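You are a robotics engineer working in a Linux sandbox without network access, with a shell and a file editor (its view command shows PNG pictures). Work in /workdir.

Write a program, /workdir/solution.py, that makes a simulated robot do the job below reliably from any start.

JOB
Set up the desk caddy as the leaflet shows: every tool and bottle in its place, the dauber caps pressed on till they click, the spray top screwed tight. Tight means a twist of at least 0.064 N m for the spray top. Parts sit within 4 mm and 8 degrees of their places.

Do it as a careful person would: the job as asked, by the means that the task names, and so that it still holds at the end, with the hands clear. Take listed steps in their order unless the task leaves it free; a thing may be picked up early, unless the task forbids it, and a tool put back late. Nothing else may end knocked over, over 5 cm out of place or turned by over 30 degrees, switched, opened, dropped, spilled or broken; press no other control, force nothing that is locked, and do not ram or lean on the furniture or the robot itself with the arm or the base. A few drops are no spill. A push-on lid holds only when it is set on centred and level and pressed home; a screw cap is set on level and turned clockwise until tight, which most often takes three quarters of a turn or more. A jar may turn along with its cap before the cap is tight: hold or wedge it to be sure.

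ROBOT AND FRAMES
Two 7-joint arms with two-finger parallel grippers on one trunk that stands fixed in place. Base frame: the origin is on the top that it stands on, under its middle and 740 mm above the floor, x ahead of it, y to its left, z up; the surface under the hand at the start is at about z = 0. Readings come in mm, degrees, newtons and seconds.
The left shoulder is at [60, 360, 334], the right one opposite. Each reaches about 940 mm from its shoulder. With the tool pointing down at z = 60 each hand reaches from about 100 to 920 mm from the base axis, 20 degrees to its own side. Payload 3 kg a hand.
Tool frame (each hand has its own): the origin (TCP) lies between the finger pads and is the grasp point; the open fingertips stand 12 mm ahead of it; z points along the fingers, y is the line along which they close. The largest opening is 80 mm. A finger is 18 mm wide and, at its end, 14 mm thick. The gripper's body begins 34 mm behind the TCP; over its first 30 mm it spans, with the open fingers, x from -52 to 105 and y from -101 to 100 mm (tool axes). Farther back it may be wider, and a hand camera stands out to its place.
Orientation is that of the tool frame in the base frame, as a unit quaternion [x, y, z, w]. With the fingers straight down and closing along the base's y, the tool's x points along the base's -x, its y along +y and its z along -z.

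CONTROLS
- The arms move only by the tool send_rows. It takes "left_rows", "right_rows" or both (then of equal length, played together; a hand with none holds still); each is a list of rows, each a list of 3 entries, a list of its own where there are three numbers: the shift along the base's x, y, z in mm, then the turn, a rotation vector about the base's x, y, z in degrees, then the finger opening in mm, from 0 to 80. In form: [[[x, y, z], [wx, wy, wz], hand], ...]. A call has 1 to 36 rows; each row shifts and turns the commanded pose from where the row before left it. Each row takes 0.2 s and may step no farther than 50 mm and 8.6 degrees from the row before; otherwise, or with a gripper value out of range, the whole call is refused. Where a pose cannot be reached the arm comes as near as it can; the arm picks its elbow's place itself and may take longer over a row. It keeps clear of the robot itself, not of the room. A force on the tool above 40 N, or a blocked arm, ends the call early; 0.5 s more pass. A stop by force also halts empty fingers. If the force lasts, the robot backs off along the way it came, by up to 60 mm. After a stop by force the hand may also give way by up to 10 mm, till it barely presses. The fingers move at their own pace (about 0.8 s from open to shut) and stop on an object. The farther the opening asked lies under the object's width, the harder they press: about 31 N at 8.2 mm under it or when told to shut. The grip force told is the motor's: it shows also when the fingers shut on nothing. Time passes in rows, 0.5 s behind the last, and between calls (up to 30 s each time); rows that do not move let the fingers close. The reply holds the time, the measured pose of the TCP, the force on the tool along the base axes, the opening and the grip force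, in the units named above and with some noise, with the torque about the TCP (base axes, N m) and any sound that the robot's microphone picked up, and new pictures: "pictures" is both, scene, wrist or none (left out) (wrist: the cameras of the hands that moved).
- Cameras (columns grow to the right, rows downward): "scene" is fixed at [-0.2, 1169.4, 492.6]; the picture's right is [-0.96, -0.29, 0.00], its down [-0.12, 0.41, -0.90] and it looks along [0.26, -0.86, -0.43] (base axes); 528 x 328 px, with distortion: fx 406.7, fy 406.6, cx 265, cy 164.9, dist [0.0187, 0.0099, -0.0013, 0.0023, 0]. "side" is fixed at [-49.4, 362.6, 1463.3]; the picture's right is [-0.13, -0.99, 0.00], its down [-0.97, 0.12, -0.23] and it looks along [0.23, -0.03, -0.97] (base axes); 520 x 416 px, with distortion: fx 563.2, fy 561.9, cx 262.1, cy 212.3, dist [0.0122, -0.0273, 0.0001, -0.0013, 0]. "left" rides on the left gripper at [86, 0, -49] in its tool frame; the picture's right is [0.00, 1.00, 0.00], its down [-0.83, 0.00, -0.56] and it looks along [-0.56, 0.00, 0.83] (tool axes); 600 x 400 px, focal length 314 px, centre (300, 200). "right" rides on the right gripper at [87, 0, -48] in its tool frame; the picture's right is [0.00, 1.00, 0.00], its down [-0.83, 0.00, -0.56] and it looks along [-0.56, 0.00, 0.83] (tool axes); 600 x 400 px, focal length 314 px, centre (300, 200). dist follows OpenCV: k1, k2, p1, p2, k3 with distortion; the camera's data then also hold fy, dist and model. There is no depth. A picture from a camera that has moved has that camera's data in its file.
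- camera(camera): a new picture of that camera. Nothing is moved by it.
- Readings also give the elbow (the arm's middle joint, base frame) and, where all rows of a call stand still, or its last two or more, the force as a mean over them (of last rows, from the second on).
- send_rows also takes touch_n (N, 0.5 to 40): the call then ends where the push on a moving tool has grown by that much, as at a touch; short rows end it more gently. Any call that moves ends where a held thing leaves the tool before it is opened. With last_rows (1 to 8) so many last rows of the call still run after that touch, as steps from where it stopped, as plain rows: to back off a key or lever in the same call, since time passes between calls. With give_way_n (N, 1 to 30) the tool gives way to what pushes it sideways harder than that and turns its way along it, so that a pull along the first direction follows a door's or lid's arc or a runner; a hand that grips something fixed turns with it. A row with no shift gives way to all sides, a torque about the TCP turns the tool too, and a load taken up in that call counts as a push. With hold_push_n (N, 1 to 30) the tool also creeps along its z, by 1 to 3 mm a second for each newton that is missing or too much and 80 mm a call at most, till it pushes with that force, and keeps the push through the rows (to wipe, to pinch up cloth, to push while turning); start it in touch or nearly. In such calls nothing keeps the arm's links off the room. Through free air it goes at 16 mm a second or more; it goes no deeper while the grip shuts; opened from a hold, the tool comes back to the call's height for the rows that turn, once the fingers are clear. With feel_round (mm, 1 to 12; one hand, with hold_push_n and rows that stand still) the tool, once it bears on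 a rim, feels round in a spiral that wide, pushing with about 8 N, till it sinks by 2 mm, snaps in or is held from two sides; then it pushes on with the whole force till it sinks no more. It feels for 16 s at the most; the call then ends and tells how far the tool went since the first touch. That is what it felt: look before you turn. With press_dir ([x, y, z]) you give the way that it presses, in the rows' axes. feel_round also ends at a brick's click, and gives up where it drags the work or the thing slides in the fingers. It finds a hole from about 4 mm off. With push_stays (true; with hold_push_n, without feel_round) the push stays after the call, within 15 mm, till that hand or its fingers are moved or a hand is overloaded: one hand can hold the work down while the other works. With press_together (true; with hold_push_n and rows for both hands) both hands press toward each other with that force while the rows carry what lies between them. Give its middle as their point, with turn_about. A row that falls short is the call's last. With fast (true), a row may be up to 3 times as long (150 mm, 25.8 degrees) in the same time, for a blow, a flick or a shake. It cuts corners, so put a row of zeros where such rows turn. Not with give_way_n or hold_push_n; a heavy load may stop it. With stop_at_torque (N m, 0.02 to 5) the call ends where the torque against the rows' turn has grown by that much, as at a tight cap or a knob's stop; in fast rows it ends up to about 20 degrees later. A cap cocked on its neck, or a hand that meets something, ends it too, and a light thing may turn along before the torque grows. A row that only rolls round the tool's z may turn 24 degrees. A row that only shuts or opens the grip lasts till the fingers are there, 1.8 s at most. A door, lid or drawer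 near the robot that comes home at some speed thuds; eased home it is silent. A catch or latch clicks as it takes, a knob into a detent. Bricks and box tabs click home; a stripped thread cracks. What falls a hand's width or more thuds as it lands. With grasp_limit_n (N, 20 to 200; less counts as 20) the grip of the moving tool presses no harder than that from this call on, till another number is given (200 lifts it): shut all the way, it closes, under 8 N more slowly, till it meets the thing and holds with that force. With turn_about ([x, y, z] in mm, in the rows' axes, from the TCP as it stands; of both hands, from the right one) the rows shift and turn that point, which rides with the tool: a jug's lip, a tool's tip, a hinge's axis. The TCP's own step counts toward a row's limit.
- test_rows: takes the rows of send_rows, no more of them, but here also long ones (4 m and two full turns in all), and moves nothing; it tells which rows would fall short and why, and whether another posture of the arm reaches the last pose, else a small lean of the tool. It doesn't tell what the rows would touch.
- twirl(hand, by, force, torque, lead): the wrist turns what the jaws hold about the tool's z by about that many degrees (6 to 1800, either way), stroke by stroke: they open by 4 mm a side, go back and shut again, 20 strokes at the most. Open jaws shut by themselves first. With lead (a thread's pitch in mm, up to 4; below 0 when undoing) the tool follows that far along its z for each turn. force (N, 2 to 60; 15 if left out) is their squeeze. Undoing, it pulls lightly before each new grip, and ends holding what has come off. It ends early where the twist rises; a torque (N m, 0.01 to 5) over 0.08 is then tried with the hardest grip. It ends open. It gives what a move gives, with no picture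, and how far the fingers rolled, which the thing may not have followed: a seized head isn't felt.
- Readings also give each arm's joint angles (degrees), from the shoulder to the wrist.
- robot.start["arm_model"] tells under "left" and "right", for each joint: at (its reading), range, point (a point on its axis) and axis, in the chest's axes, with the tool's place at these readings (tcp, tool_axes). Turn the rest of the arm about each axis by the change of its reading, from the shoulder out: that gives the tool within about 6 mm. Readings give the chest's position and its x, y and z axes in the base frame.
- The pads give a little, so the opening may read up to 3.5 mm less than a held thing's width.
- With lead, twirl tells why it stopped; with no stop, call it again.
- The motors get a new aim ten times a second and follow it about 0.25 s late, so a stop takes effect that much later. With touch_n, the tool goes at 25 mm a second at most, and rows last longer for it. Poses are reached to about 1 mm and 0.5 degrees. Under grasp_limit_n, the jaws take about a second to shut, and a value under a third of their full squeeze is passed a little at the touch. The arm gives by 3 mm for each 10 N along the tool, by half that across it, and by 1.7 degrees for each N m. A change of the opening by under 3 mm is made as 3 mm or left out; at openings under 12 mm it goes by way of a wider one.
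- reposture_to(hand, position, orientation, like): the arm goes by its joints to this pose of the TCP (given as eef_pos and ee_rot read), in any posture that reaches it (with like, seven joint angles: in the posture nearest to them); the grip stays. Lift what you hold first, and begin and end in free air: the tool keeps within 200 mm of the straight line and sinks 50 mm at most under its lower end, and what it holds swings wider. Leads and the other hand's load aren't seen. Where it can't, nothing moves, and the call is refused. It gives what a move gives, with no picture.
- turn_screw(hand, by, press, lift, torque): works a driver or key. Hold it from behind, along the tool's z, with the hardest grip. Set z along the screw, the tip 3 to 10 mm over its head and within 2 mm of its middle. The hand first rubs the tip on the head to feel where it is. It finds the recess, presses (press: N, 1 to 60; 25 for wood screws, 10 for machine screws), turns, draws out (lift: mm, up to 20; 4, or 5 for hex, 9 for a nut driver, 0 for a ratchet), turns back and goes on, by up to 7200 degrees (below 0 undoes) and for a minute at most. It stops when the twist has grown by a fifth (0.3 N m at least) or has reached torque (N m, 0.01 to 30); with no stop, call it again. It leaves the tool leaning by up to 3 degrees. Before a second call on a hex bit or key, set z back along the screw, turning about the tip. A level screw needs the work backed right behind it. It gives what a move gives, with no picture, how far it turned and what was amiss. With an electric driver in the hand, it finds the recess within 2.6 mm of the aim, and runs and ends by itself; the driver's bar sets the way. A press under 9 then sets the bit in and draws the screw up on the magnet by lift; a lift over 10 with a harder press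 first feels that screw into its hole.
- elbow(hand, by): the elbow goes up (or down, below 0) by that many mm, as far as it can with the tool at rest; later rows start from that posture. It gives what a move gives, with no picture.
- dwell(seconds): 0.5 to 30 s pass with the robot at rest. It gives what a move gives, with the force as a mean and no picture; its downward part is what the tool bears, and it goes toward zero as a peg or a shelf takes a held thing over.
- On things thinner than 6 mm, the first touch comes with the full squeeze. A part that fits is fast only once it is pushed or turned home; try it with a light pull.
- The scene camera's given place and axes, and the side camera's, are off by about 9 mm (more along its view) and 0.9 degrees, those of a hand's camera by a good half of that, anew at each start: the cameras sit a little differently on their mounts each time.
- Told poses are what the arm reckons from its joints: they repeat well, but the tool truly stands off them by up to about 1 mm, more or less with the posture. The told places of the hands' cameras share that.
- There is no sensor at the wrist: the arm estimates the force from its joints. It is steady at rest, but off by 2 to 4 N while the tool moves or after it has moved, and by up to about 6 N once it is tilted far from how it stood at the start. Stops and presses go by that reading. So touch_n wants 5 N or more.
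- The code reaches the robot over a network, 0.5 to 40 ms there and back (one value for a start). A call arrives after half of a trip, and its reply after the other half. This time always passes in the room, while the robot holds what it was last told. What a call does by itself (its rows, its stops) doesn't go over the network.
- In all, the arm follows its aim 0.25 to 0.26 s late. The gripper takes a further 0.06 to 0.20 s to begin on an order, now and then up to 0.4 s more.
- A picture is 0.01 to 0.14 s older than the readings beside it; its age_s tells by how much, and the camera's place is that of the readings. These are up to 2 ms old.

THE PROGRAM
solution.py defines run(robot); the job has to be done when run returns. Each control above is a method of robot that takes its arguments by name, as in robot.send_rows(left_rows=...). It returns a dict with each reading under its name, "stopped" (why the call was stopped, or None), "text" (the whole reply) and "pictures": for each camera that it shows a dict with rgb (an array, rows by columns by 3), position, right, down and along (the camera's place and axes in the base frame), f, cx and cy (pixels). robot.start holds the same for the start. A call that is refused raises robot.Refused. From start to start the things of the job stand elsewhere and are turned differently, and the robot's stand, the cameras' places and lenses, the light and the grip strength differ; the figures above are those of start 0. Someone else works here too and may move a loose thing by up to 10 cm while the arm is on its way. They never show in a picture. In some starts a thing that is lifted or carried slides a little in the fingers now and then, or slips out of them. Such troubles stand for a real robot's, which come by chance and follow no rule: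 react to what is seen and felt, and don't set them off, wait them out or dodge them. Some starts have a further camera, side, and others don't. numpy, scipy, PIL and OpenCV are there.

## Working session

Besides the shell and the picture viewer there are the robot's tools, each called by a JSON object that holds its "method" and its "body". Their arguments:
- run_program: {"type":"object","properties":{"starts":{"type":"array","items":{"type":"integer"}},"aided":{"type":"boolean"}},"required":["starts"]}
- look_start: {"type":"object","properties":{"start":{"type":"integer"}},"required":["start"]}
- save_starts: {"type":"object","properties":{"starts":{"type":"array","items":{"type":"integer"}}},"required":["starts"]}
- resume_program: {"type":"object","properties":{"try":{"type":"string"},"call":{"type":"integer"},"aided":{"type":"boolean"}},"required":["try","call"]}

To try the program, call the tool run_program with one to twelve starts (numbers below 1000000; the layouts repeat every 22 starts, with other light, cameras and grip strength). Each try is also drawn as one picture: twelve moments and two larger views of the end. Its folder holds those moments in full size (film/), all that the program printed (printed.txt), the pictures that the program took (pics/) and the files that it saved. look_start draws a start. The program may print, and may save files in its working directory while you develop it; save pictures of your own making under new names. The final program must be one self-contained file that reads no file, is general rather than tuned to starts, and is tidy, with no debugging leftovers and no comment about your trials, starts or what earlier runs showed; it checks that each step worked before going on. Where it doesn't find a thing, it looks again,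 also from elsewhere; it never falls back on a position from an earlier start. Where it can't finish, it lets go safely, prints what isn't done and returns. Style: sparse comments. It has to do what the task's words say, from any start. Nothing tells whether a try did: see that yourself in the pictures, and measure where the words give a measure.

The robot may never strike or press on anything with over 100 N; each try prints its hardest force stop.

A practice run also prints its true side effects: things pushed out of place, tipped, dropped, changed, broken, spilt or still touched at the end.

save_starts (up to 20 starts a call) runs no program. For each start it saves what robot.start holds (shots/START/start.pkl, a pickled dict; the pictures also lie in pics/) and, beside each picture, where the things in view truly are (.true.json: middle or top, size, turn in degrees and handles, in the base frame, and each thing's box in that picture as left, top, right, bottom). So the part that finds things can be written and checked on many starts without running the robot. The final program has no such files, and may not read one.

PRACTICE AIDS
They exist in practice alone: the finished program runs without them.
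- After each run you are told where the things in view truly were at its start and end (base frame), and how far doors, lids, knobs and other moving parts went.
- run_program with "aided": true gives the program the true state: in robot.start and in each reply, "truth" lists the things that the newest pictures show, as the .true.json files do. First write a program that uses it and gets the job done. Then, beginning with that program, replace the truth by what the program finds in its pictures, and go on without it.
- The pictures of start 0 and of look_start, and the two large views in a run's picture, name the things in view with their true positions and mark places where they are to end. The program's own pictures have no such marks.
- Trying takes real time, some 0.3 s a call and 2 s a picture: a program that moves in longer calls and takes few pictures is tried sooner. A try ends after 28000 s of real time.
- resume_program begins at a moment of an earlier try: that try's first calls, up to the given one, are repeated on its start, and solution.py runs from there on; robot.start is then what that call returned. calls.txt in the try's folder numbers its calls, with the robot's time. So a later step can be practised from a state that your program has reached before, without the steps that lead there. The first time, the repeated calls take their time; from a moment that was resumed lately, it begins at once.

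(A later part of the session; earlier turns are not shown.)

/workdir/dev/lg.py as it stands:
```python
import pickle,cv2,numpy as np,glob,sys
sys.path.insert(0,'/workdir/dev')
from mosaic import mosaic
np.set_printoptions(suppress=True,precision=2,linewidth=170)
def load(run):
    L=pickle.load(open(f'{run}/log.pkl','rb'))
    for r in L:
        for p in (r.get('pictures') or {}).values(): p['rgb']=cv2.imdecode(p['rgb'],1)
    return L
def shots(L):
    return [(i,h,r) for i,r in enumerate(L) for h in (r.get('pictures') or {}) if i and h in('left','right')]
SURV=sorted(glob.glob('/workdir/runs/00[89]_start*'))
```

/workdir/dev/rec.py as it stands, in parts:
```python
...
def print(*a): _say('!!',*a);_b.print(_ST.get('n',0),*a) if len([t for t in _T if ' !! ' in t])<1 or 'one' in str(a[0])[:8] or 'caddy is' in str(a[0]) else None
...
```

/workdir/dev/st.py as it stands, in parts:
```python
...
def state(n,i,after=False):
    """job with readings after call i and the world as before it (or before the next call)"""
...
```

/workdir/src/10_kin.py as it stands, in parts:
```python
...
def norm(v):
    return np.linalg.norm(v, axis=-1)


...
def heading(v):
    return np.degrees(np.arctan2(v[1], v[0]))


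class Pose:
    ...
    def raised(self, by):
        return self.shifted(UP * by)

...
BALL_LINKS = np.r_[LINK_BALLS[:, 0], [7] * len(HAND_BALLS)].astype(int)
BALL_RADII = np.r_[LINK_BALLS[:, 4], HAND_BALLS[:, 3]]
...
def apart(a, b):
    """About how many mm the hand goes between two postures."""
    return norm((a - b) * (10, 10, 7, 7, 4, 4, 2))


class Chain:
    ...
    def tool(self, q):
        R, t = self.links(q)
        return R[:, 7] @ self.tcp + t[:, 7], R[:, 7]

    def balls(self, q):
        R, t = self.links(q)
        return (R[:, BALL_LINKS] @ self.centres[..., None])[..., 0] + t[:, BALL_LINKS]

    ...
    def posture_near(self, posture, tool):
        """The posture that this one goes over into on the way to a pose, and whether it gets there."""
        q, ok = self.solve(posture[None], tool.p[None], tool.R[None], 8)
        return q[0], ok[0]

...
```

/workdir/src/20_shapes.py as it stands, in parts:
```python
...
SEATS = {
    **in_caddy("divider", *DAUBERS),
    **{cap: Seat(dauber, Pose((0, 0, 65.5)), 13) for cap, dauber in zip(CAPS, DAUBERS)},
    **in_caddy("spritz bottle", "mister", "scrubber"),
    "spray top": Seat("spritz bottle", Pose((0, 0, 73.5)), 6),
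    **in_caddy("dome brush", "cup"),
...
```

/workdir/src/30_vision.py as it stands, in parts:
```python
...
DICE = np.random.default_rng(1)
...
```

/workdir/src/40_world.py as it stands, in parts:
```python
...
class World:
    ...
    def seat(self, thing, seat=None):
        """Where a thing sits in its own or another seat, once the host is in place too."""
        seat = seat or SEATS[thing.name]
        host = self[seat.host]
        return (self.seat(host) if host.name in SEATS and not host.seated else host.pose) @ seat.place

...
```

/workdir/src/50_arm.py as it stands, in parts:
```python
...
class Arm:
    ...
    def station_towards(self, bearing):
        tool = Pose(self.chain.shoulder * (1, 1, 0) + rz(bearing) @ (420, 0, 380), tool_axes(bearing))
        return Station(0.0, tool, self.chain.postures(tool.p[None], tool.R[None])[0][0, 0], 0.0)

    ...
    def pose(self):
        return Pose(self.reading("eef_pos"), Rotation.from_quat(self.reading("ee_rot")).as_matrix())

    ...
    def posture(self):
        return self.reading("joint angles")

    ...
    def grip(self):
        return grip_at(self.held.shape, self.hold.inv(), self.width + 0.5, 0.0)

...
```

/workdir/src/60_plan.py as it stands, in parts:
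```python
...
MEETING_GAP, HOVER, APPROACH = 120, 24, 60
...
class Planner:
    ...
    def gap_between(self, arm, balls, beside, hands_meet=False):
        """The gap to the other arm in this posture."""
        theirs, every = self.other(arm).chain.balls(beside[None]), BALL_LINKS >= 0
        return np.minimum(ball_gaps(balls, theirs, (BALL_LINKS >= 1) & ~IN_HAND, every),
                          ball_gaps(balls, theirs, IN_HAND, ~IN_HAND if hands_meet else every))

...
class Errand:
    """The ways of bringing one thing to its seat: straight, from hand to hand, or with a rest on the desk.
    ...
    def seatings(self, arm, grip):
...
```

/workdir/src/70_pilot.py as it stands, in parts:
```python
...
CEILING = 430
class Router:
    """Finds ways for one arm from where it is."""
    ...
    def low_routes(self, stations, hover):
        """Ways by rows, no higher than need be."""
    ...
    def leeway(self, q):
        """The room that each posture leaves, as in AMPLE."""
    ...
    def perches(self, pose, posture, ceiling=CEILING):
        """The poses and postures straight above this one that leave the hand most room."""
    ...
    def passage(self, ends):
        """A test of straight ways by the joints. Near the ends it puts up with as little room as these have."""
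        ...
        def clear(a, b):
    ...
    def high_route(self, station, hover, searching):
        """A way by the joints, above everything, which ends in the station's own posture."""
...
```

```bash
cd /workdir && cat src/60_plan.py
```

```text
# ---------------------------------------------------------------- planning

Pick = namedtuple("Pick", "cost arm grip stations")

TOOLS = (*CUP_HOLES, "ruler", "creaser")
# heights at which a thing may be gripped, the best first, and headings of the hand
HOLDS = {
    **{name: ((55, 63, 48), (0,)) for name in DAUBERS},
    "spritz bottle": ((51, 57, 80, 75, 42), (0,)), "mister": ((66, 76, 54), (0,)), "scrubber": ((46, 39), (0,)),
    "dome brush": ((38, 32), (0,)), "cap": ((14, 9.5), (0,)), "spray top": ((13.5, 8), (0,)),
    "cup": ((62, 52), (*range(-60, 61, 20), *range(120, 241, 20))), "divider": ((68, 56), (0,)),
    "glue pen": ((88, 94, 102, 108, 60, 45, 37), (0,)), "detail brush": ((88, 94, 102, 60, 45, 37), (0,)),
    "mop brush": ((88, 94, 104, 116, 70, 50, 37), (0,)), "ruler": ((80, 60, 120, 134, 42, 24), (90, 270, 0, 180)),
    "creaser": ((80, 60, 100, 106, 42, 24), (90, 270, 0, 180)),
}
# how far from upright a thing rights itself when it is let go
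RIGHTING = {"spray top": 28, "cap": 28}
# the dome is a ball that squirts out unless the pads have this, its middle, well between them
BELLY = UP * 31
REST_COST, LAY_COST, PASS_COST, PINCH_COST, FAR_COST, CRAMPED_COST = 12.0, 34.0, 9.0, 15.0, 2.0, 30.0
MEETING_GAP, HOVER, APPROACH = 120, 24, 60
BARE = Relief(np.zeros(GRID_SIZE, np.float32))


def make_grip(shape, pose, cost):
    """The grip with the tool at this pose in the thing's frame, or None if the hand doesn't fit round it there."""
    points = pose.inv()(shape.points[::3])
    x, y, z = abs(points[:, 0]), abs(points[:, 1]), points[:, 2]
    pads = (x < 9) & (z > -6) & (z < 12)
    if not pads.any() or within(PALM, points[z < -30], 3).any():
        return None
    width = 2 * y[pads].max()
    touched = shape.points[::3][pads & (2 * y > width - 1.2)]
    if np.ptp(touched[:, 2]) < 4 or (2 * y[(x < 11) & (z < 0)] > width + 2).any():
        return None
    return grip_at(shape, pose, width, cost)


@cache
def grips_of(kind):
    shape, (heights, spins) = SHAPES[kind], HOLDS[kind]
    shifts = [(0, 0, 0), (0, 4, 1), (0, 8, 3)]
    if shape.height < 40:
        shifts += [(aside, back, price + 4) for _, back, price in shifts for aside in (-5, 5)]
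    grips = []
    for (rank, height), spin, lean in product(enumerate(heights), spins, np.arange(-90, 91, 7.5)):
        for aside, back, price in shifts + [(0, 11, 8)] * int(abs(lean) == 90):
            pose = Pose(UP * height, tool_axes(spin, lean)).nudged((aside, 0, -back, 0, 0, 0))
            price += rank / 3 + abs(lean) / (60 if kind in TOOLS else 18) + 1.5 * bool(lean % 15) + (spin % 90 > 0)
            if kind == "dome brush":
                price += 1.5 * np.maximum(0, abs(pose.inv()(BELLY)) - (5, 0, 7)).sum()
            grips.append(make_grip(shape, pose, price))
    grips = sorted(filter(None, grips), key=lambda grip: grip.cost)
    return grips + [grip._replace(pose=CAP_OVER @ grip.pose) for grip in grips if kind == "cap" and grip.pose.R[2, 2] > -0.9]


def spins_of(thing):
    """The turns about its own axis that leave a thing as it was."""
    return rz(np.arange(0, 360, 15.0 if thing.shape.order == 0 else 180.0 if thing.kind == "divider" else 360.0))


def levelled(thing, pose):
    """The same pose, with a round thing spun so that its x lies level."""
    if thing.shape.order or not 20 < pose.tilt() < 160:
        return pose
    return Pose(pose.p, rz(heading(pose.R[:, 2]) + 90) @ rx(pose.tilt()))


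def hover_over(thing, pose, grip):
    """How far the hand has to rise from a grip for its fingertips to be above the thing."""
    return float(np.clip(pose(thing.shape.corners)[:, 2].max() + 20 - pose(grip.pose.p)[2], 20, 60))


def alike(p, R, tool):
    return (norm(p - tool.p) < 20) & ((R * tool.R).sum((-1, -2)) > 2.86)


def ball_gaps(a, b, mine, theirs):
    gaps = norm(a[:, mine, None] - b[:, None, theirs]) - BALL_RADII[mine, None] - BALL_RADII[theirs]
    return gaps.min((1, 2))


def own_gap(balls, relief):
    """The gap between an arm's links and its own base or what stands on the desk."""
    gap = ball_gaps(balls, balls, BALL_LINKS >= 5, BALL_LINKS <= 2) - 12
    for size, margin in ((BALL_RADII < 50, 54), (BALL_RADII >= 50, 66)):
        k = size & (BALL_LINKS >= 4) & ~IN_HAND
        gap = np.minimum(gap, (balls[:, k, 2] - 0.9 * BALL_RADII[k] - relief.height(balls[:, k], margin)).min(1))
    return gap


def hands_fit(one, other, room=14):
    """Whether two hands can have these grips at once, and come and go."""
    wrists = norm(backed(one.pose, 220).p - backed(other.pose, 220).p)
    if one.pose.R[:, 2] @ other.pose.R[:, 2] < -0.75 or wrists < 300 + 2 * room:
        return False
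    for a, b in ((one, other), (other, one)):
        cloud = (a.pose.inv() @ b.pose)(np.vstack([PALM_CLOUD, finger_cloud(b.opening)])[::2])
        if within(np.vstack([PALM, finger_boxes(a.opening)]), cloud, room).any():
            return False
    return True


class Planner:
    def __init__(self, world, arms):
        self.world, self.arms = world, arms
        self.barred = []

    def other(self, arm):
        return next(other for other in self.arms if other is not arm)

    def free_arms(self):
        return [arm for arm in self.arms if not arm.held]

    def room(self, p, R, opening, relief):
        """The price of the narrowest gap between the hand at each pose and what stands around."""
        cost, k = np.full(len(p), np.inf), np.flatnonzero(R[:, 2, 2] < 0.1)
        axes, origin = R.transpose(0, 2, 1).astype(np.float32), p[:, None].astype(np.float32)
        for margin, price in ((2, 8), (4, 3), (8, 1), (14, 0)):
            for cloud, side, above in ((finger_cloud(opening), margin, 0.3 + margin / 20), (PALM_CLOUD, margin + 4, margin + 2)):
                points = cloud @ axes[k] + origin[k]
                k = k[(points[..., 2] - relief.height(points, side) > above).all(1)]
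            cost[k] = price
        return cost

    def gap_between(self, arm, balls, beside, hands_meet=False):
        """The gap to the other arm in this posture."""
        theirs, every = self.other(arm).chain.balls(beside[None]), BALL_LINKS >= 0
        return np.minimum(ball_gaps(balls, theirs, (BALL_LINKS >= 1) & ~IN_HAND, every),
                          ball_gaps(balls, theirs, IN_HAND, ~IN_HAND if hands_meet else every))

    def crowding(self, arm, balls, beside, hands_meet=False):
        gap = self.gap_between(arm, balls, beside, hands_meet)
        return np.where(gap > 18, np.maximum(0, 65 - gap) / 8 + 8 * (gap < 42), np.inf)

    def strain(self, arm, q, relief, beside=None, hands_meet=False):
        """The price of each posture for being near a joint's end, the room or the other arm, parked if not beside it."""
        other, balls = self.other(arm), arm.chain.balls(q)
        slack, gap = arm.chain.slack(q), own_gap(balls, relief)
        cost = self.crowding(arm, balls, other.berth.posture if beside is None else beside, hands_meet)
        k = np.flatnonzero((cost > FAR_COST) & (beside is None))
        cost[k] = np.minimum(cost[k], FAR_COST + self.crowding(arm, balls[k], other.far_berth.posture))
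        cost += np.maximum(0, 20 - slack) / 6 + np.maximum(0, 40 - gap) / 12 + np.maximum(0, 15 - gap) / 2
        cost += abs(q[:, 2]) / 150 + np.maximum(0, abs(q[:, 4]) - 100) / 20
        return np.where((slack > 2) & (gap > 5), cost, np.inf)

    def stations(self, arm, p, R, opening, relief, rise, cost=0.0, beside=None, approach=0):
        """Those of the tool's poses that the arm can take and rise from, by their index, the best first.

        approach: how much higher yet it should get."""
        cost = cost + self.room(p, R, opening, relief)
        for barred_arm, tool in self.barred:
            cost[(barred_arm is arm) & alike(p, R, tool)] = np.inf
        k = np.flatnonzero(np.isfinite(cost) & (norm(p - 150 * R[:, :, 2] - arm.chain.shoulder) < 830))
        if not len(k):
            return {}
        q, ok = arm.chain.postures(p[k], R[k])
        k, q = np.repeat(k, ok.sum(1)), q[ok]
        if not len(k):
            return {}
        high, ok = arm.chain.solve(q, p[k] + rise * UP, R[k], 5)
        strain = np.maximum(*(self.strain(arm, v, relief, beside) for v in (q, high))) + np.where(ok, 0, np.inf)
        if approach:
            high, ok = arm.chain.solve(high, p[k] + (rise + approach) * UP, R[k], 5)
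            strain = np.maximum(strain, np.minimum(self.strain(arm, high, relief, beside) + 99 * ~ok, CRAMPED_COST))
        best = {}
        for i in np.argsort(cost[k] + strain):
            if np.isfinite(strain[i]):
                best.setdefault(k[i], Station(cost[k[i]] + strain[i], Pose(p[k[i]], R[k[i]]), q[i], strain[i]))
        return best

    def stations_for(self, arm, thing, pose, grip, relief, rise, level=False, approach=0):
        R = pose.R @ spins_of(thing)
        p, R = pose.p + R @ grip.pose.p, R @ grip.pose.R
        cost = np.where(abs(R[:, 2, 1]) > 0.3, np.inf, 6 * abs(R[:, 2, 1])) if level else 0.0
        return list(self.stations(arm, p, R, grip.opening, relief, rise, cost, approach=approach).values())

    def viewpoints(self, arm, target, distances, taken=(), alone=True):
        """Stations from which the hand's camera looks at a point, unlike the views already taken.

        distances: the best and the farthest. If the arm isn't alone, it looks past the other from the side."""
        other, u = self.other(arm), DICE.uniform(-1, 1, (500, 5))
        R = tool_axes(180 * u[:, 0], 28 + 60 * u[:, 1])
        aside = u[:, 2:4] ** 3 * (0.25, 0.4)
        ray = np.einsum("nij,nj->ni", R @ EYE.R, unit(np.c_[aside, np.ones(len(u))]))
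        far = np.interp(u[:, 4] ** 2, (0, 1), distances)
        eye, slant = target - far[:, None] * ray, np.degrees(np.arccos(-ray[:, 2]))
        cost = abs(slant - (0 if alone else 50)) / 25 + (far - distances[0]) / 60 + 4 * norm(aside)
        for view in taken:
            cost += 6 * np.exp(-(norm(ray - unit(target - view.pose.p)) / 0.55) ** 2)
        relief = self.world.relief(other.held)
        cost += 6 * relief.hides(np.tile(target + 15 * UP, (len(u), 1)), eye)
        if not alone:
            offsets = other.chain.balls(other.posture[None])[0] - target
            along = np.clip(-ray @ offsets.T, 0, far[:, None])
            gap = (norm(offsets + along[..., None] * ray[:, None]) - BALL_RADII).min(1)
            cost += np.where(gap > 0, np.maximum(0, 40 - gap) / 10, np.inf)
        relief, beside = Relief(relief.widened[0] + 25), None if alone else other.posture
        return list(self.stations(arm, eye - R @ EYE.p, R, 80, relief, 10, cost, beside).values())

    def press_points(self, arm, top):
        """Stations with the shut fingertips on a point."""
        yaw, lean = (v.ravel() for v in np.meshgrid(np.arange(0, 360, 15.0), (0.0, 15.0, -15.0, 30.0, -30.0)))
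        R = tool_axes(yaw, lean)
        p = top - np.einsum("nij,nj->ni", R, np.c_[-9 * np.sign(lean), 0 * lean, 12 + 0 * lean])
        return list(self.stations(arm, p + 3 * UP, R, 0, self.world.relief(), 20, abs(lean) / 4).values())

    def push_points(self, arm, thing, shift):
        """Stations with the shut fingertips behind a thing, from which they can push it along by this shift."""
        way, points = unit(shift), thing.pose(thing.shape.points[::5])
        points = points[np.argsort(-points[:, 2])]
        ups = 2.5, min(14, np.ptp(points[:, 2]) / 2)
        spin, lean, up = (v.ravel() for v in np.meshgrid(np.arange(0, 360, 30.0), np.arange(-45, 46, 7.5), ups))
        R = tool_axes(heading(way) + spin, lean)
        fingers, p = finger_cloud(0) @ R.transpose(0, 2, 1), thing.centre - 8 * R[:, :, 2]
        p[:, 2] = points[-1, 2] + up - fingers[..., 2].min(1)
        fingers += p[:, None]
        rear = np.interp(3 - fingers[..., 2], -points[:, 2], np.minimum.accumulate(points @ way), left=np.inf)
        p -= way * ((fingers @ way - rear).max(1, keepdims=True) + 6)
        others, cost = self.world.relief(thing), abs(lean) / 15 + 2.0 * (spin % 90 > 0) + up / 10
        cost += np.max([self.room(p + share * shift, R, 0, others) for share in (0.25, 0.5, 0.75)], 0)
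        ends = self.stations(arm, p + shift, R, 0, others, 40, cost)
        cost = np.array([ends[k].cost if k in ends else np.inf for k in range(len(p))])
        return list(self.stations(arm, p, R, 0, self.world.relief(), 40, cost).values())

    def meeting(self, giver, grip, taken, back):
        """Stations in the air for a hand-over, each that far back along its fingers, or None."""
        taker, relief = self.other(giver), self.world.relief(giver.held)
        a, b = grip.pose.R[:, 2], taken.pose.R[:, 2]
        own = np.c_[unit(np.cross(a + b, a - b)), unit(b - a), unit(a + b)]
        u = DICE.uniform(-1, 1, (240, 6))
        R = rz(90 * (giver.side - 1) + 50 * u[:, 0]) @ ry(60 * u[:, 1]) @ rx(25 * u[:, 2]) @ DOWN @ own.T
        p = (430, 0, 290) + (90, 130, 90) * u[:, 3:] - R @ (grip.pose.p + taken.pose.p) / 2
        load = giver.held.shape.points[::60] @ R.transpose(0, 2, 1) + p[:, None]
        cost = np.where((load[..., 2] > relief.height(load, 24) + 50).all(1), u[:, 5], np.inf)
        ends = []
        for arm, tool in ((giver, grip.pose), (taker, taken.pose)):
            ends.append(self.stations(arm, p + R @ tool.p, R @ tool.R, 80, relief, 10, cost))
            cost = np.where(np.isin(np.arange(len(p)), list(ends[0])), 0, np.inf)
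        for k in sorted(ends[1], key=lambda k: ends[0][k].cost + ends[1][k].cost)[:20]:
            pair = []
            for arm, mine, theirs in ((giver, ends[0][k], ends[1][k]), (taker, ends[1][k], ends[0][k])):
                tool = backed(mine.tool, back)
                q, ok = arm.chain.posture_near(mine.posture, tool)
                strain = self.strain(arm, np.vstack([mine.posture, q]), relief, theirs.posture, True).max()
                if ok and strain < 4 and not any(x is arm and norm(t.p - tool.p) < 8 for x, t in self.barred):
                    pair.append(Station(0.0, tool, q, 0.0))
            if len(pair) == 2:
                return pair
        return None


class Errand:
    """The ways of bringing one thing to its seat: straight, from hand to hand, or with a rest on the desk.

    Without a seat, the thing only goes to a free spot."""

    def __init__(self, planner, thing, seat=None, relief=None):
        self.planner, self.thing, self.seat = planner, thing, seat
        self.relief = relief or planner.world.relief(thing)
        self.grips = grips_of(thing.kind)
        self.known = {}

    def recall(self, key, work):
            self.known[key] = work()

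    def seatings(self, arm, grip):
        kind, upright = self.thing.kind, -grip.pose.R[2, 2]
        askew = (kind == "spray top" and (upright < 0.98 or norm(grip.pose.p[:2]) > 3)) or (kind == "cap" and upright < 0.77)
        if not self.seat or askew:
            return []
        rise = SEATS[self.thing.name].depth + HOVER
        return self.recall((arm.name, grip), lambda: self.planner.stations_for(
            arm, self.thing, self.seat, grip, self.relief, rise, approach=APPROACH * (kind in TOOLS)))

    def seating_cost(self, arm, grip):
        stations = self.seatings(arm, grip)
        if not stations:
            return np.inf
        balked = any(other is arm and norm(tool.p - stations[0].tool.p) < 50 for other, tool in self.planner.barred)
        return stations[0].cost + 15 * (balked and self.thing.kind in TOOLS)

    def takers(self, arm, aim):
        """The grips that this arm can take the thing over with, to "seat", "pass" or "rest" it, with their cost."""
        def priced():
            grips = [grip for grip in self.grips if grip.cost < 3.6 and abs(grip.pose.R[2, 2]) < 0.1]
            if aim == "rest":
                costs = [self.resting_cost(grip) for grip in grips]
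            elif aim == "pass":
                costs = [self.passing_cost(arm, grip, ["seat"]) for grip in grips]
            else:
                grips = [grip for grip in self.grips if grip.cost < 5.5]
                costs = [self.seating_cost(arm, grip) for grip in grips]
            pairs = [(grip.cost + cost, grip) for grip, cost in zip(grips, costs) if np.isfinite(cost)]
            return sorted(pairs, key=lambda pair: pair[0])[:60]

        return self.recall((arm.name, aim), priced)

    def passes(self, arm, grip, aims):
        """Grips for the other hand to take the thing over with, the best first."""
        for aim in aims if self.thing.kind in TOOLS else ():
            for (cost, taker), spin in product(self.takers(self.planner.other(arm), aim), spins_of(self.thing)[::3]):
                turned = taker._replace(pose=Pose(R=spin) @ taker.pose)
                if hands_fit(grip, turned):
                    yield cost + PASS_COST, turned

    def passing_cost(self, arm, grip, aims=("seat", "pass")):
        return next(self.passes(arm, grip, aims), (np.inf,))[0]

    def rest_poses(self):
        """Poses over the origin in which the thing may be put down, with their cost and the pose that it ends in."""
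        shape, slant = self.thing.shape, RIGHTING.get(self.thing.kind, 0)
        poses = [(REST_COST if tilt == 0 else LAY_COST, shape.resting(tilt), shape.resting(tilt)) for tilt in shape.rests]
        poses += [(REST_COST + tilt / 10, shape.resting(tilt), shape.resting(0)) for tilt in (slant / 2, slant) if slant]
        poses += [(LAY_COST + 2, shape.resting(105), shape.resting(90))] * (self.thing.kind == "cap")
        poses += [(cost + 3, pose.raised(15), end) for cost, pose, end in poses if self.thing.kind in TOOLS]
        return [] if self.thing.kind == "divider" else sorted(poses, key=lambda pose: pose[0])

    def rest_choices(self, grip):
        choices = []
        for cost, pose, end in self.rest_poses():
            R = pose.R @ spins_of(self.thing)
            p, R = pose.p + R @ grip.pose.p, R @ grip.pose.R
            room = self.planner.room(p, R, grip.opening, BARE) + np.where(abs(R[:, 2, 1]) > 0.3, np.inf, 0)
            if np.isfinite(room).any():
                choices.append((cost + room.min(), pose, end))
        return sorted(choices, key=lambda choice: choice[0])

    def resting_cost(self, grip):
        return min((choice[0] for choice in self.rest_choices(grip)), default=np.inf) + 4 * self.thing.rests

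    def freedom(self):
        """How far each cell of the desk is from the nearest other thing."""
        return cv2.distanceTransform((self.relief.widened[0] == 0).astype(np.uint8), cv2.DIST_L2, 3) * CELL

    def free_spots(self):
        """Places on the desk with room around them, the best first."""
        spots = np.mgrid[160:560:20, -600:800:20, 0:1].reshape(3, -1).T.astype(float)
        room = self.freedom()[cells(spots)] - self.thing.shape.reach
        way = norm(spots - self.thing.centre * (1, 1, 0)) + norm(spots - self.planner.world["caddy"].pose.p)
        cost = np.where(room > 20, np.maximum(0, 110 - room) / 10 + way / 300 + (spots[:, 1] > 700), np.inf)
        while np.isfinite(cost).any():
            spot = spots[cost.argmin()]
            yield spot
            cost[norm(spots - spot) < 70] = np.inf

    def rest(self, arm, grip):
        """Stations for putting the thing down so that it can go on from there, with its pose then, or None."""
        options = []
        for (_, pose, end), spot in product(self.rest_choices(grip)[:2], islice(self.free_spots(), 10)):
            for yaw in (0,) if pose.tilt() < 1 and not self.thing.shape.order else range(0, 360, 45):
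                at = flat_pose(*spot, yaw)
                stations = self.planner.stations_for(arm, self.thing, at @ pose, grip, self.relief, 40, True)
                if stations:
                    options.append((stations[0].cost + len(options) / 6, stations, at @ end))
            if len(options) > 30:
                break
        best = np.inf, None
        for cost, stations, end in sorted(options, key=lambda option: option[0])[:12]:
            if cost + 2 < best[0]:
                cost += min(self.pick(end, end.tilt() > 20).cost, 200) if self.seat else 0
                best = min(best, (cost, (stations, end)), key=lambda option: option[0])
        return best[1]

    def pick_stations(self, arm, pose, grip):
        if self.thing.kind == "dome brush" and pose.tilt() > 20 and norm(grip.pose.p - BELLY) > 3:
            return []
        return self.planner.stations_for(arm, self.thing, pose, grip, self.relief, hover_over(self.thing, pose, grip), True)

    def pick(self, supposed=None, relays=True):
        """The arm, the grip and the stations with which the best whole way begins, from its pose or a supposed one."""
        pose = levelled(self.thing, supposed or self.thing.pose)
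        best, options = Pick(np.inf, None, None, []), []
        for grip, arm in product(self.grips, self.planner.arms if supposed else self.planner.free_arms()):
            cost = grip.cost + 0.7 * arm.parked
            stations = self.pick_stations(arm, pose, grip) if cost < best.cost - 1 else None
            if stations:
                options.append(Pick(cost + stations[0].cost, arm, grip, stations))
                onward = self.seating_cost(arm, grip) if self.seat else self.resting_cost(grip) - REST_COST
                best = min(best, options[-1]._replace(cost=options[-1].cost + onward), key=lambda pick: pick.cost)
        for option in sorted(options, key=lambda pick: pick.cost)[:60] if relays and self.seat else ():
            if option.cost + PASS_COST + 3 < best.cost:
                onward = min(self.resting_cost(option.grip), self.passing_cost(option.arm, option.grip))
                best = min(best, option._replace(cost=option.cost + onward), key=lambda pick: pick.cost)
        return best

    def reaching_cost(self, enough=np.inf):
        """The cost of the best grip on the thing where it is, or of the first that is good enough."""
        pose, best = levelled(self.thing, self.thing.pose), np.inf
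        for grip, arm in product(self.grips, self.planner.arms):
            if best >= enough and grip.cost < best:
                best = min([best, *(grip.cost + station.cost for station in self.pick_stations(arm, pose, grip)[:1])])
        return best

    def pinches(self, u):
        """A pose of the tool round the thing for each row of numbers, as low as the hand gets there, and its cost."""
        thing, R = self.thing, tool_axes(180 * u[:, 0], 60 * u[:, 1]) @ rx(12 * u[:, 2] ** 3)
        p = thing.centre + 14 * u[:, 3:4] * unit(R[:, :, 0] * (1, 1, 0))
        hand = np.vstack([PALM_CLOUD, finger_cloud(46)]) @ R.transpose(0, 2, 1).astype("f") + p[:, None].astype("f")
        p[:, 2] += np.maximum(0, (self.relief.height(hand, 6) - hand[..., 2]).max(1) + 4.1) + 4 * u[:, 4] ** 4
        x, y, z = np.moveaxis((thing.pose(thing.shape.points[::6]) - p[:, None]) @ R, -1, 0)
        p += R[:, :, 1] * (y.max(1) + y.min(1))[:, None] / 2
        between, on_pad = np.mean((abs(x) < 9) & (z < 11), axis=1), np.minimum(9 - abs(x), 12 - z)
        bite = np.min([np.where(out > out.max(1, keepdims=True) - 1.5, on_pad, -9).max(1) for out in (y, -y)], 0)
        endwise = abs(R[:, :, 1] @ thing.pose.R[:, 2])
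        cost = np.maximum(0, 0.5 - between) * 30 + np.maximum(0, 4.5 - bite) * (2 + 3 * endwise)
        return p, R, np.where(between > 0.08, PINCH_COST + cost + 6 * abs(np.sin(2 * np.arccos(endwise))), np.inf)

    def pinch(self):
        """A loose grip from any side, enough to lift a small thing out of a corner."""
        best, leads = Pick(np.inf, None, None, []), {}
        for spread in np.geomspace(0.5, 0.02, 36) if self.thing.shape.height < 40 else ():
            u = DICE.uniform(-1, 1, (800, 5))
            for k, (_, middle) in enumerate(sorted(leads.values(), key=lambda lead: lead[0])[:4]):
                u[k::5] = np.clip(middle + spread * u[k::5], -1, 1)
            p, R, cost = self.pinches(u)
            cost[cost > best.cost + 20 * spread] = np.inf
            for arm in self.planner.free_arms():
                for k, station in self.planner.stations(arm, p, R, 46, self.relief, 30, cost).items():
                    sector = arm, round(4 * u[k, 0])
                    if station.cost < leads.get(sector, (np.inf,))[0]:
                        leads[sector] = station.cost, u[k]
                    if station.cost < best.cost:
                        best = Pick(station.cost, arm, Grip(self.thing.pose.inv() @ station.tool, 25, 46, 0.0, 14), [station])
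            if best.cost < PINCH_COST + 3:
                break
        return best

    def shove(self):
        """An arm, its stations and the shift that push the thing to where a hand gets at it, or None."""
        thing, free, options = self.thing, self.freedom(), []
        points = thing.pose(thing.shape.points[::10])
        for way, length in product(rz(np.arange(0, 360, 15.0))[:, :, 0], (40, 80, 120)):
            swept = points + way * np.linspace(8, length + 15, 12)[:, None, None]
            if (swept[..., 2] > self.relief.height(swept) - 1.5).all():
                rolls = norm(np.cross(way, thing.pose.R[:, 2])) * (thing.pose.tilt() > 20 and not thing.shape.order)
                options.append((4 * rolls + length / 40 - min(free[cells(swept[-1])].min(), 60) / 15, length * way))
        for (_, shift), arm in product(sorted(options, key=lambda option: option[0]), self.planner.free_arms()):
            stations = self.planner.push_points(arm, thing, shift)
            if stations and self.pick(thing.pose.shifted(shift - 7 * unit(shift))).arm:
                return arm, stations, shift
        return None
```

```bash
cd /workdir && awk '$1>=1340 && $1<=1356' runs/050_start472/trace.txt | cut -c1-220; echo; awk '$1>=1617 && $1<=1630' runs/050_start472/trace.txt | cut -c1-220; echo;  awk '$1>=1934 && $1<=1970' runs/050_start472/trace.txt | cut -c1-220
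```

```text
1343 t2036 insert ruler right s124 b30 y90 c33.0
1349 t2043   travel left [-304.  570.  380.] c0.0 q[-142, -24, -7, 136, -3, 68, 3]
1352 t2043 !! ruler: the right hand finds no way there
1352 t2043 hand_over ruler right s124 b30 y90 -> s80 b-90 y90

1619 t2671 insert ruler right s124 b30 y90 c33.0
1626 t2683   travel left [-305.  569.  381.] c0.0 q[-142, -24, -7, 136, -4, 68, 3]
1629 t2683 !! ruler: the right hand finds no way there
1629 t2683 hand_over ruler right s124 b30 y90 -> s80 b-90 y90

1936 t3420 insert ruler right s123 b30 y90 c31.0
1943 t3430   travel left [-303.  570.  380.] c0.0 q[-142, -24, -7, 136, -4, 68, 3]
1956 t3449   travel right [199. 335. 177.] c31.0 q[29, 70, 69, 77, -34, 73, 91]
1966 t3483   hold [ 1.3 -0.6 -0.8] [ 0.1 -0.6  0.3] like 0.66 own w 22.0  
1966 t3483   sight caddy [-1.6  0.2  0. ] -0.0 0.78
1966 t3483   aim [ -1.6   0.3 -48. ] [0.3 0.7 0.3] True
1967 t3487   feel False left [0.1 0.1 0.1] F[2. 3. 4.]
1968 t3489   feel True left [-0.2  0.5  4.2] F[0. 1. 4.]
1970 t3492 inspect 
```

```bash
cd /workdir && for r in runs/04[6789]_start* runs/050_start*; do n=${r##*start}; if [ -f $r/trace.txt ]; then c=$(grep -c "take ruler\|hand_over ruler" $r/trace.txt); echo "$((n%22)) $r $c $(grep 'insert ruler' $r/trace.txt | tail -1 | cut -d' ' -f5-)"; fi; done | sort -n | awk '{print}' | head -70; cat dev/v.py | head -20
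```

```text
0 runs/046_start440 0 
0 runs/047_start440 11 left s120 b34 y90 c8.0
0 runs/048_start440 7 left s134 b30 y90 c4.3
0 runs/049_start462 7 left s134 b30 y90 c4.3
1 runs/046_start441 0 
1 runs/047_start441 2 right s134 b38 y90 c7.7
1 runs/049_start463 2 right s123 b30 y90 c15.7
2 runs/049_start464 2 right s121 b15 y90 c0.0
3 runs/046_start443 0 
3 runs/047_start443 2 right s134 b15 y90 c0.0
3 runs/049_start465 2 right s134 b15 y90 c1.1
4 runs/046_start444 0 
4 runs/047_start444 4 right s134 b-45 y-180 c2.6
4 runs/049_start466 2 right s120 b15 y90 c2.9
5 runs/046_start445 0 
5 runs/047_start445 2 right s134 b23 y90 c0.1
5 runs/049_start467 2 right s134 b23 y90 c0.1
6 runs/046_start446 0 
6 runs/047_start446 8 right s138 b0 y-90 c4.5
6 runs/049_start468 2 right s120 b15 y90 c4.8
7 runs/046_start447 0 
7 runs/047_start447 1 left s136 b-60 y90 c3.7
7 runs/049_start469 1 right s135 b82 y-90 c1.0
8 runs/046_start426 0 
8 runs/047_start426 9 left s138 b15 y90 c0.0
8 runs/049_start470 4 left s121 b-15 y90 c0.1
9 runs/046_start427 0 
9 runs/047_start427 4 right s134 b-30 y-180 c3.1
9 runs/049_start471 2 right s119 b15 y90 c3.9
10 runs/046_start450 0 
10 runs/047_start450 23 right s134 b38 y90 c18.5
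10 runs/048_start450 4 right s133 b38 y90 c33.0
10 runs/050_start472 44 right s123 b30 y90 c31.0
11 runs/048_start451 1 right s134 b75 y-90 c0.6
11 runs/050_start473 1 right s134 b75 y-90 c0.6
12 runs/048_start452 1 left s134 b-75 y90 c6.2
12 runs/050_start474 2 right s134 b23 y90 c0.1
13 runs/048_start453 2 left s134 b15 y90 c0.5
13 runs/050_start475 2 left s134 b15 y90 c0.4
14 runs/046_start410 0 
14 runs/047_start410 0 
14 runs/048_start410 2 right s123 b30 y90 c18.3
14 runs/048_start454 3 left s133 b30 y90 c5.0
14 runs/050_start476 2 right s120 b30 y90 c20.7
15 runs/048_start455 2 right s134 b15 y90 c2.4
15 runs/050_start477 2 right s134 b15 y90 c2.4
16 runs/048_start456 2 left s134 b15 y90 c3.2
16 runs/050_start478 2 left s134 b15 y90 c3.2
17 runs/048_start457 2 right s120 b30 y90 c21.2
17 runs/050_start479 3 left s138 b30 y90 c5.8
18 runs/048_start458 2 right s124 b30 y90 c16.3
18 runs/050_start480 2 right s123 b30 y90 c16.6
19 runs/046_start437 0 
19 runs/047_start437 3 left s134 b30 y90 c3.9
19 runs/048_start459 3 left s134 b30 y90 c3.9
19 runs/050_start481 3 left s134 b30 y90 c3.9
20 runs/049_start460 2 right s134 b23 y90 c0.1
20 runs/050_start482 2 right s134 b23 y90 c0.1
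21 runs/049_start461 2 left s134 b15 y90 c0.0
21 runs/050_start483 2 left s134 b15 y90 c0.0
import sys,glob,time; sys.path.insert(0,'/workdir/dev')
from lg import *
np.set_printoptions(suppress=True,precision=1,linewidth=200)
for _f in sorted(glob.glob('/workdir/src/[1-9]*.py')): exec(compile(open(_f).read(),_f,'exec'))
def tpose(r,h): return Pose(r[h+'_eef_pos'],Rotation.from_quat(r[h+'_ee_rot']).as_matrix())
def fing(r,h):
    T=tpose(r,h);w=r[h+'_width']/2
    return [T([(x*a,s*(w+y),z) for x in(-1,1) for a,y,z in((9,0,12),(9,14,12),(9,0,-6),(11,20,-6),(12,4,-30),(15,60,-34))]) for s in(-1,1)]
def views_of(L,cams=None):
    cams=cams or {h:Camera() for h in HANDS}
    V=[]
    for i,h,r in shots(L):
        v=View(r['pictures'][h],cams[h],fing(r,h) if h+'_width' in r else ());v.i,v.h,v.r=i,h,r;V.append(v)
    return V,cams
def draw(v,items,scale=2,box=None):
    im=cv2.resize(v.rgb[...,::-1],None,fx=scale,fy=scale,interpolation=cv2.INTER_CUBIC);U=[]
    for s,p in items:
        P,n,_,_=outline(s,p,v);uv=(v.project(P)[0]+.5)*scale;U.append(uv)
        for a in uv.astype(int): im[max(a[1],0):a[1]+1+(scale>3),max(a[0],0):a[0]+1+(scale>3)]=(0,255,255)
    if box:
```

```bash
cd /workdir/dev && cat > t_r10.py <<'E'
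from st import *
import time
def gd(g):
    a=-g.R[:,2];return 's%.0f b%.0f y%.0f x%.0f'%(g.p[2],np.degrees(np.arccos(np.clip(a[2],-1,1)))*(-1 if g.R[2,0]<0 else 1),heading(g.R[:,1])-90,norm(g.p[:2]))
j=state('050_start472',1349,True);W=j.world;t=W['ruler']
E=Errand(j.planner,t,W.seat(t))
for arm in j.arms:
    o=[]
    for g in E.grips:
        s=E.seatings(arm,g)
        if s: o.append((s[0].cost+g.cost,g.cost,s[0].strain,gd(g.pose),s[0].posture.round()))
    for x in sorted(o,key=lambda x:x[0])[:14]: print(arm.name,'%.1f %.1f %.1f'%x[:3],*x[3:])
arm=j.arms[1];print(arm.pose.p,arm.posture,gd(arm.grip().pose))
S=E.seatings(arm,arm.grip());print(S)
hover=SEATS['ruler'].depth+HOVER
R=Router(j.planner,arm,None,CEILING)
print('low',R.low_routes(S,hover))
st=S[0];above=st.tool.raised(hover);q=arm.chain.posture_near(st.posture,above)
print(q,R.leeway(q[0][None]),R.leeway(st.posture[None]))
sinks=R.perches(above,q[0]);print([(a.p.round(),b.round(),R.leeway(b[None])) for a,b in sinks])
for k in range(6):
    t0=time.time();r=R.high_route(st,hover,True);print(r and (r.cost,len(r.swings)),time.time()-t0)
E
OMP_NUM_THREADS=1 python t_r10.py
```

```text
right 35.2 2.2 30.0 s123 b30 y90 x2 [ 29.  76.  70.  76. -40.  71.  92.]
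right 35.2 4.2 30.0 s127 b30 y90 x4 [ 29.  76.  70.  76. -39.  72.  91.]
right 36.1 3.1 30.0 s134 b38 y90 x0 [60. 50. 15. 75. 25. 71. 60.]
right 37.1 4.1 30.0 s137 b38 y90 x2 [60. 50. 15. 74. 25. 71. 60.]
right 39.1 6.1 30.0 s140 b38 y90 x5 [60. 50. 15. 74. 25. 72. 60.]
right 39.8 1.8 30.0 s134 b45 y90 x0 [57. 54. 17. 71. 29. 76. 58.]
right 40.8 2.8 30.0 s120 b38 y90 x0 [60. 52. 15. 74. 25. 70. 60.]
right 41.8 3.8 30.0 s123 b38 y90 x2 [60. 52. 15. 74. 25. 70. 60.]
right 43.8 5.8 30.0 s126 b38 y90 x5 [60. 51. 15. 74. 25. 71. 60.]
[402.9 -24.1 264.1] [ 70.7  -8.4 -42.  148.6  89.4  55.1  61.7] s124 b30 y90 x1
[Station(cost=np.float64(33.0), tool=<v.Pose object at 0x7ff751cab470>, posture=array([ 29.3,  75.8,  69.9,  76.5, -39.6,  71.2,  91.6]), strain=np.float64(30.0))]
low []
(array([ 28.5,  72.5,  72.5,  76.3, -37.7,  74.5,  92.8]), np.True_) [[ 6.  20.  14.6 14. ]] [[  6.   20.   19.2 -14.2]]
[(array([197., 335., 178.]), array([ 29.,  73.,  72.,  76., -38.,  75.,  93.]), array([[ 6. , 20. , 14.6, 14. ]]))]
None 1.5143334865570068
None 1.5994982719421387
None 1.49876070022583
None 1.5891103744506836
None 1.6644680500030518
(np.float64(49.5), 5) 1.2332661151885986
```

```bash
cd /workdir/dev && sed -n 123,145p ../src/10_kin.py && grep -n "def apart" -A6 ../src/*.py && cat >> t_r10.py <<'E'
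o=j.arms[0];b=arm.chain.balls(q[0][None])
for bearing in range(-30,181,15):
    s=o.station_towards(bearing);print(bearing,s.posture.round(),j.planner.gap_between(arm,b,s.posture).round(1),j.planner.gap_between(arm,arm.chain.balls(st.posture[None]),s.posture).round(1))
th=o.chain.balls(o.posture[None])[0];g=norm(b[0][:,None]-th[None])-BALL_RADII[:,None]-BALL_RADII[None]
for k in np.argsort(g.ravel())[:5]:
    a,c=np.unravel_index(k,g.shape);print(g[a,c].round(),a,BALL_LINKS[a],b[0][a].round(),c,BALL_LINKS[c],th[c].round())
starts,goals=(np.array([q for _,q in p]) for p in (R.rises,sinks));clear=R.passage(np.vstack([starts,goals]))
for step in (20,40,80,160,320):
    d=DICE.normal(0,40,(2000,7));d*=step/apart(d,0)[:,None];print(step,clear(goals[:1],goals[0]+d).mean())
E
sed -i 's/^for k in range(6)/for k in range(0)/' t_r10.py; OMP_NUM_THREADS=1 python t_r10.py | tail -26
```

```text
# ---------------------------------------------------------------- arm model

# link, centre with all joints at zero (from the shoulder), radius
LINK_BALLS = np.array([
    (0, 0, 0, -304, 80), (0, -85, 0, -290, 85), (0, 0, 0, -260, 80), (0, 0, 0, -216, 77), (1, 0, 0, -140, 56),
    (1, 0, -35, -70, 54), (1, 0, -68, 0, 65), (2, 0, 68, 0, 65), (2, 0, 35, 70, 62), (2, 0, 0, 140, 60),
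    (3, 0, 0, 215, 58), (3, 40, 30, 275, 56), (3, 82, 55, 316, 58), (4, 82, -55, 316, 58),
    (4, 35, -30, 365, 56), (4, 0, 0, 420, 58), (5, 0, 0, 475, 56), (5, 0, 50, 535, 42), (5, 0, 80, 590, 34),
    (5, 0, 85, 645, 36), (5, 0, 78, 700, 52), (6, 0, 0, 700, 54), (6, -50, 0, 690, 48), (6, -88, 0, 680, 48),
    (7, -88, 0, 745, 46), (7, -88, 0, 780, 46)], float)
# centre in the tool's frame, radius
HAND_BALLS = np.array([(0, 0, -10, 28), (0, 70, -70, 40), (0, -70, -70, 40), (0, 25, -70, 40), (0, -25, -70, 40),
                       (90, 0, -66, 28), (50, 0, -80, 24), (-35, 0, -64, 24)], float)
BALL_LINKS = np.r_[LINK_BALLS[:, 0], [7] * len(HAND_BALLS)].astype(int)
BALL_RADII = np.r_[LINK_BALLS[:, 4], HAND_BALLS[:, 3]]
IN_HAND = np.arange(len(BALL_RADII)) >= len(LINK_BALLS)
STRETCHED = 28
# first guesses for a posture: the elbow's swivel and the forearm's roll
SEEDS = [(0, 0), (55, -70), (-55, 70), (55, 140), (-55, -140), (90, 0), (-90, 0), (90, -140), (-90, 140)]


def apart(a, b):
    """About how many mm the hand goes between two postures."""
../src/10_kin.py:144:def apart(a, b):
../src/10_kin.py-145-    """About how many mm the hand goes between two postures."""
../src/10_kin.py-146-    return norm((a - b) * (10, 10, 7, 7, 4, 4, 2))
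../src/10_kin.py-147-
../src/10_kin.py-148-
../src/10_kin.py-149-class Chain:
../src/10_kin.py-150-    """Kinematics of one arm; every method takes a batch of postures."""
[(array([197., 335., 178.]), array([ 29.,  73.,  72.,  76., -38.,  75.,  93.]), array([[ 6. , 20. , 14.6, 14. ]]))]
-30 [ 30. -24.   0. 137.   0.  68.   0.] [-5.8] [13.8]
-15 [ 15. -24.   0. 137.   0.  68.   0.] [21.3] [19.2]
0 [ -0. -24.   0. 137.   0.  68.   0.] [22.5] [19.2]
15 [-15. -24.   0. 137.   0.  68.   0.] [8.] [19.2]
30 [-30. -24.   0. 137.   0.  68.   0.] [-6.4] [19.2]
45 [-45. -24.   0. 137.   0.  68.   0.] [-19.3] [19.2]
60 [-60. -24.   0. 137.   0.  68.   0.] [-28.8] [14.6]
75 [-75. -24.   0. 137.   0.  68.   0.] [-32.4] [12.5]
90 [-90. -24.   0. 137.   0.  68.   0.] [-28.9] [14.6]
105 [-105.  -24.    0.  137.    0.   68.    0.] [-19.4] [19.2]
120 [-120.  -24.    0.  137.    0.   68.    0.] [-6.5] [19.2]
135 [-135.  -24.    0.  137.    0.   68.    0.] [7.9] [19.2]
150 [-150.  -24.    0.  137.    0.   68.    0.] [22.4] [19.2]
165 [-164.  -24.   -1.  137.   -0.   68.    0.] [22.] [19.2]
180 [-164.  -25.  -14.  136.   -6.   68.    6.] [22.] [19.2]
15.0 31 7 [152. 335. 280.] 7 2 [102. 414. 334.]
33.0 31 7 [152. 335. 280.] 5 1 [ 38. 332. 264.]
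42.0 31 7 [152. 335. 280.] 8 2 [104. 370. 398.]
45.0 31 7 [152. 335. 280.] 4 1 [ 60. 360. 194.]
47.0 32 7 [194. 335. 272.] 7 2 [102. 414. 334.]
20 0.04
40 0.01
80 0.0
160 0.0
320 0.0
```

```bash
cd /workdir && grep -h -c "" /dev/null; for r in runs/04[789]_start* runs/050_start*; do grep -H "finds no way\|falls short\|can't go back" $r/trace.txt | sed 's#runs/##; s#/trace.txt##' | cut -c1-110; done; sed -n '/^class Chain/,$p' src/10_kin.py; sed -n '/^class Pose/,/^def /p' src/10_kin.py | grep -A2 "def shifted\|def at_height\|def raised"
```

```text
0
047_start410:79 t166 !! spray top: the left hand falls short
047_start410:87 t166 !! spray top: the left hand finds no way there
047_start410:99 t166 !! spray top: the left hand finds no way there
047_start410:111 t166 !! spray top: the left hand finds no way there
047_start410:115 t166 !! spray top: the left hand finds no way there
047_start410:127 t166 !! spray top: the left hand finds no way there
047_start410:139 t166 !! spray top: the left hand finds no way there
047_start410:147 t166 !! spray top: the left hand finds no way there
047_start410:155 t166 !! spray top: the left hand finds no way there
047_start410:159 t166 !! spray top: the left hand finds no way there
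047_start410:163 t166 !! spray top: the left hand finds no way there
047_start410:171 t166 !! spray top: the left hand finds no way there
047_start410:175 t166 !! spray top: the left hand finds no way there
047_start410:183 t166 !! spray top: the left hand finds no way there
047_start410:195 t166 !! spray top: the left hand finds no way there
047_start427:769 t1288 !! creaser: the right hand finds no way there
047_start427:876 t1472 !! ruler: the right hand finds no way there
047_start440:896 t1508 !! ruler: the right hand finds no way there
047_start440:972 t1617 !! ruler: the right hand finds no way there
047_start440:1020 t1689 !! ruler: the right hand finds no way there
047_start440:1073 t1768 !! ruler: the right hand finds no way there
047_start441:636 t1177 !! creaser: the right hand finds no way there
047_start441:692 t1261 !! creaser: the right hand finds no way there
047_start444:1003 t1668 !! ruler: the right hand finds no way there
047_start446:936 t1634 !! ruler: the right hand finds no way there
047_start446:984 t1709 !! ruler: the right hand finds no way there
047_start446:1032 t1791 !! ruler: the right hand finds no way there
047_start450:1112 t1731 !! ruler: the right hand finds no way there
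048_start440:894 t1520 !! ruler: the right hand finds no way there
048_start440:950 t1609 !! ruler: the right hand finds no way there
049_start462:822 t1441 !! ruler: the right hand finds no way there
049_start462:881 t1533 !! ruler: the right hand finds no way there
050_start472:214 t353 !! first cap: the right hand finds no way there
050_start472:264 t394 !! first cap: the right hand finds no way there
050_start472:309 t394 !! first cap: the right hand finds no way there
050_start472:354 t394 !! first cap: the right hand finds no way there
050_start472:1352 t2043 !! ruler: the right hand finds no way there
050_start472:1629 t2683 !! ruler: the right hand finds no way there
class Chain:
    """Kinematics of one arm; every method takes a batch of postures."""

    def __init__(self, model, chest):
        point, axis = np.array(model["point"], float), unit(np.array(model["axis"], float))
        tcp = np.array(model["tcp"], float)
        for j, angle in enumerate(model["at"]):
            R, c = turn(axis[j], -angle), point[j].copy()
            point[j:], axis[j:], tcp = (point[j:] - c) @ R.T + c, axis[j:] @ R.T, R @ (tcp - c) + c
        self.point, self.axis, self.tcp = point + chest, np.round(axis), tcp + chest
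        self.low, self.high = np.array(model["range"], float).T
        self.low[3] = max(self.low[3], STRETCHED)
        self.shoulder = self.point[0]
        mirror = (1, self.axis[0, 2], 1)
        self.centres = np.vstack([LINK_BALLS[:, 1:4] * mirror + self.shoulder, HAND_BALLS[:, :3] + self.tcp])

    def links(self, q):
        R, t = [np.tile(np.eye(3), (len(q), 1, 1))], [np.zeros((len(q), 3))]
        for j in range(7):
            pivot = R[-1] @ self.point[j] + t[-1]
            R.append(R[-1] @ turn(self.axis[j], q[:, j]))
            t.append(pivot - R[-1] @ self.point[j])
        return np.stack(R, 1), np.stack(t, 1)

    def tool(self, q):
        R, t = self.links(q)
        return R[:, 7] @ self.tcp + t[:, 7], R[:, 7]

    def balls(self, q):
        R, t = self.links(q)
        return (R[:, BALL_LINKS] @ self.centres[..., None])[..., 0] + t[:, BALL_LINKS]

    def solve(self, q, p, R, rounds):
        """Least-motion steps to the poses, as the robot's own controller makes them."""
        for _ in range(rounds):
            Rs, ts = self.links(q)
            tcp = Rs[:, 7] @ self.tcp + ts[:, 7]
            axes = np.einsum("nkij,kj->nki", Rs[:, :7], self.axis)
            pivots = np.einsum("nkij,kj->nki", Rs[:, :7], self.point) + ts[:, :7]
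            J = np.concatenate([np.cross(axes, tcp[:, None] - pivots) / 1000, axes], 2)
            miss = np.c_[(p - tcp) / 1000, np.radians(rotvec(R @ Rs[:, 7].transpose(0, 2, 1)))]
            gain = np.linalg.solve(J.transpose(0, 2, 1) @ J + 2e-4 * np.eye(6), miss[..., None])
            step = np.degrees(J @ gain)[..., 0]
            q = np.clip(q + step / np.maximum(1, abs(step).max(1) / 20)[:, None], self.low, self.high)
        tcp, axes = self.tool(q)
        return q, (norm(p - tcp) < 1.5) & (norm(rotvec(R @ axes.transpose(0, 2, 1))) < 0.7)

    def posture_near(self, posture, tool):
        """The posture that this one goes over into on the way to a pose, and whether it gets there."""
        q, ok = self.solve(posture[None], tool.p[None], tool.R[None], 8)
        return q[0], ok[0]

    def postures(self, p, R):
        """Several postures for each pose, shaped (poses, seeds, 7), and which of them reach it."""
        swivel, flip = np.tile(SEEDS, (len(p), 1)).T
        p, R, sense = np.repeat(p, len(SEEDS), 0), np.repeat(R, len(SEEDS), 0), self.axis[0, 2]
        wrist = p - 150 * R[:, :, 2] - self.shoulder
        bearing = np.degrees(np.arctan2(wrist[:, 1], wrist[:, 0]))
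        far, flipped = np.clip((norm(wrist) - 300) / 500, 0, 1), flip != 0
        q = np.c_[sense * bearing - 0.8 * swivel, -15 + 70 * far + 25 * flipped, swivel, 160 - 100 * far - 8 * flipped,
                  flip, (35 + 35 * far) * ~flipped, 0 * far]
        roll = sense * twist(self.tool(q)[1].transpose(0, 2, 1) @ R)
        middle = (self.low[6] + self.high[6]) / 2
        q[:, 6] = middle + wrap(roll - middle)
        q, ok = self.solve(q, p, R, 16)
        return q.reshape(-1, len(SEEDS), 7), ok.reshape(-1, len(SEEDS))

    def slack(self, q):
        """Degrees to the nearest joint's end. The elbow folds less far with the forearm rolled to the side."""
        fold = self.high[3] - 9 * np.exp(-((abs(q[..., 4]) - 110) / 40) ** 2) - q[..., 3]
        return np.minimum(np.minimum(q - self.low, self.high - q).min(-1), fold)
    def shifted(self, by):
        return Pose(self.p + by, self.R)

    def raised(self, by):
        return self.shifted(UP * by)

    def at_height(self, z):
        return self.raised(z - self.p[2])
```

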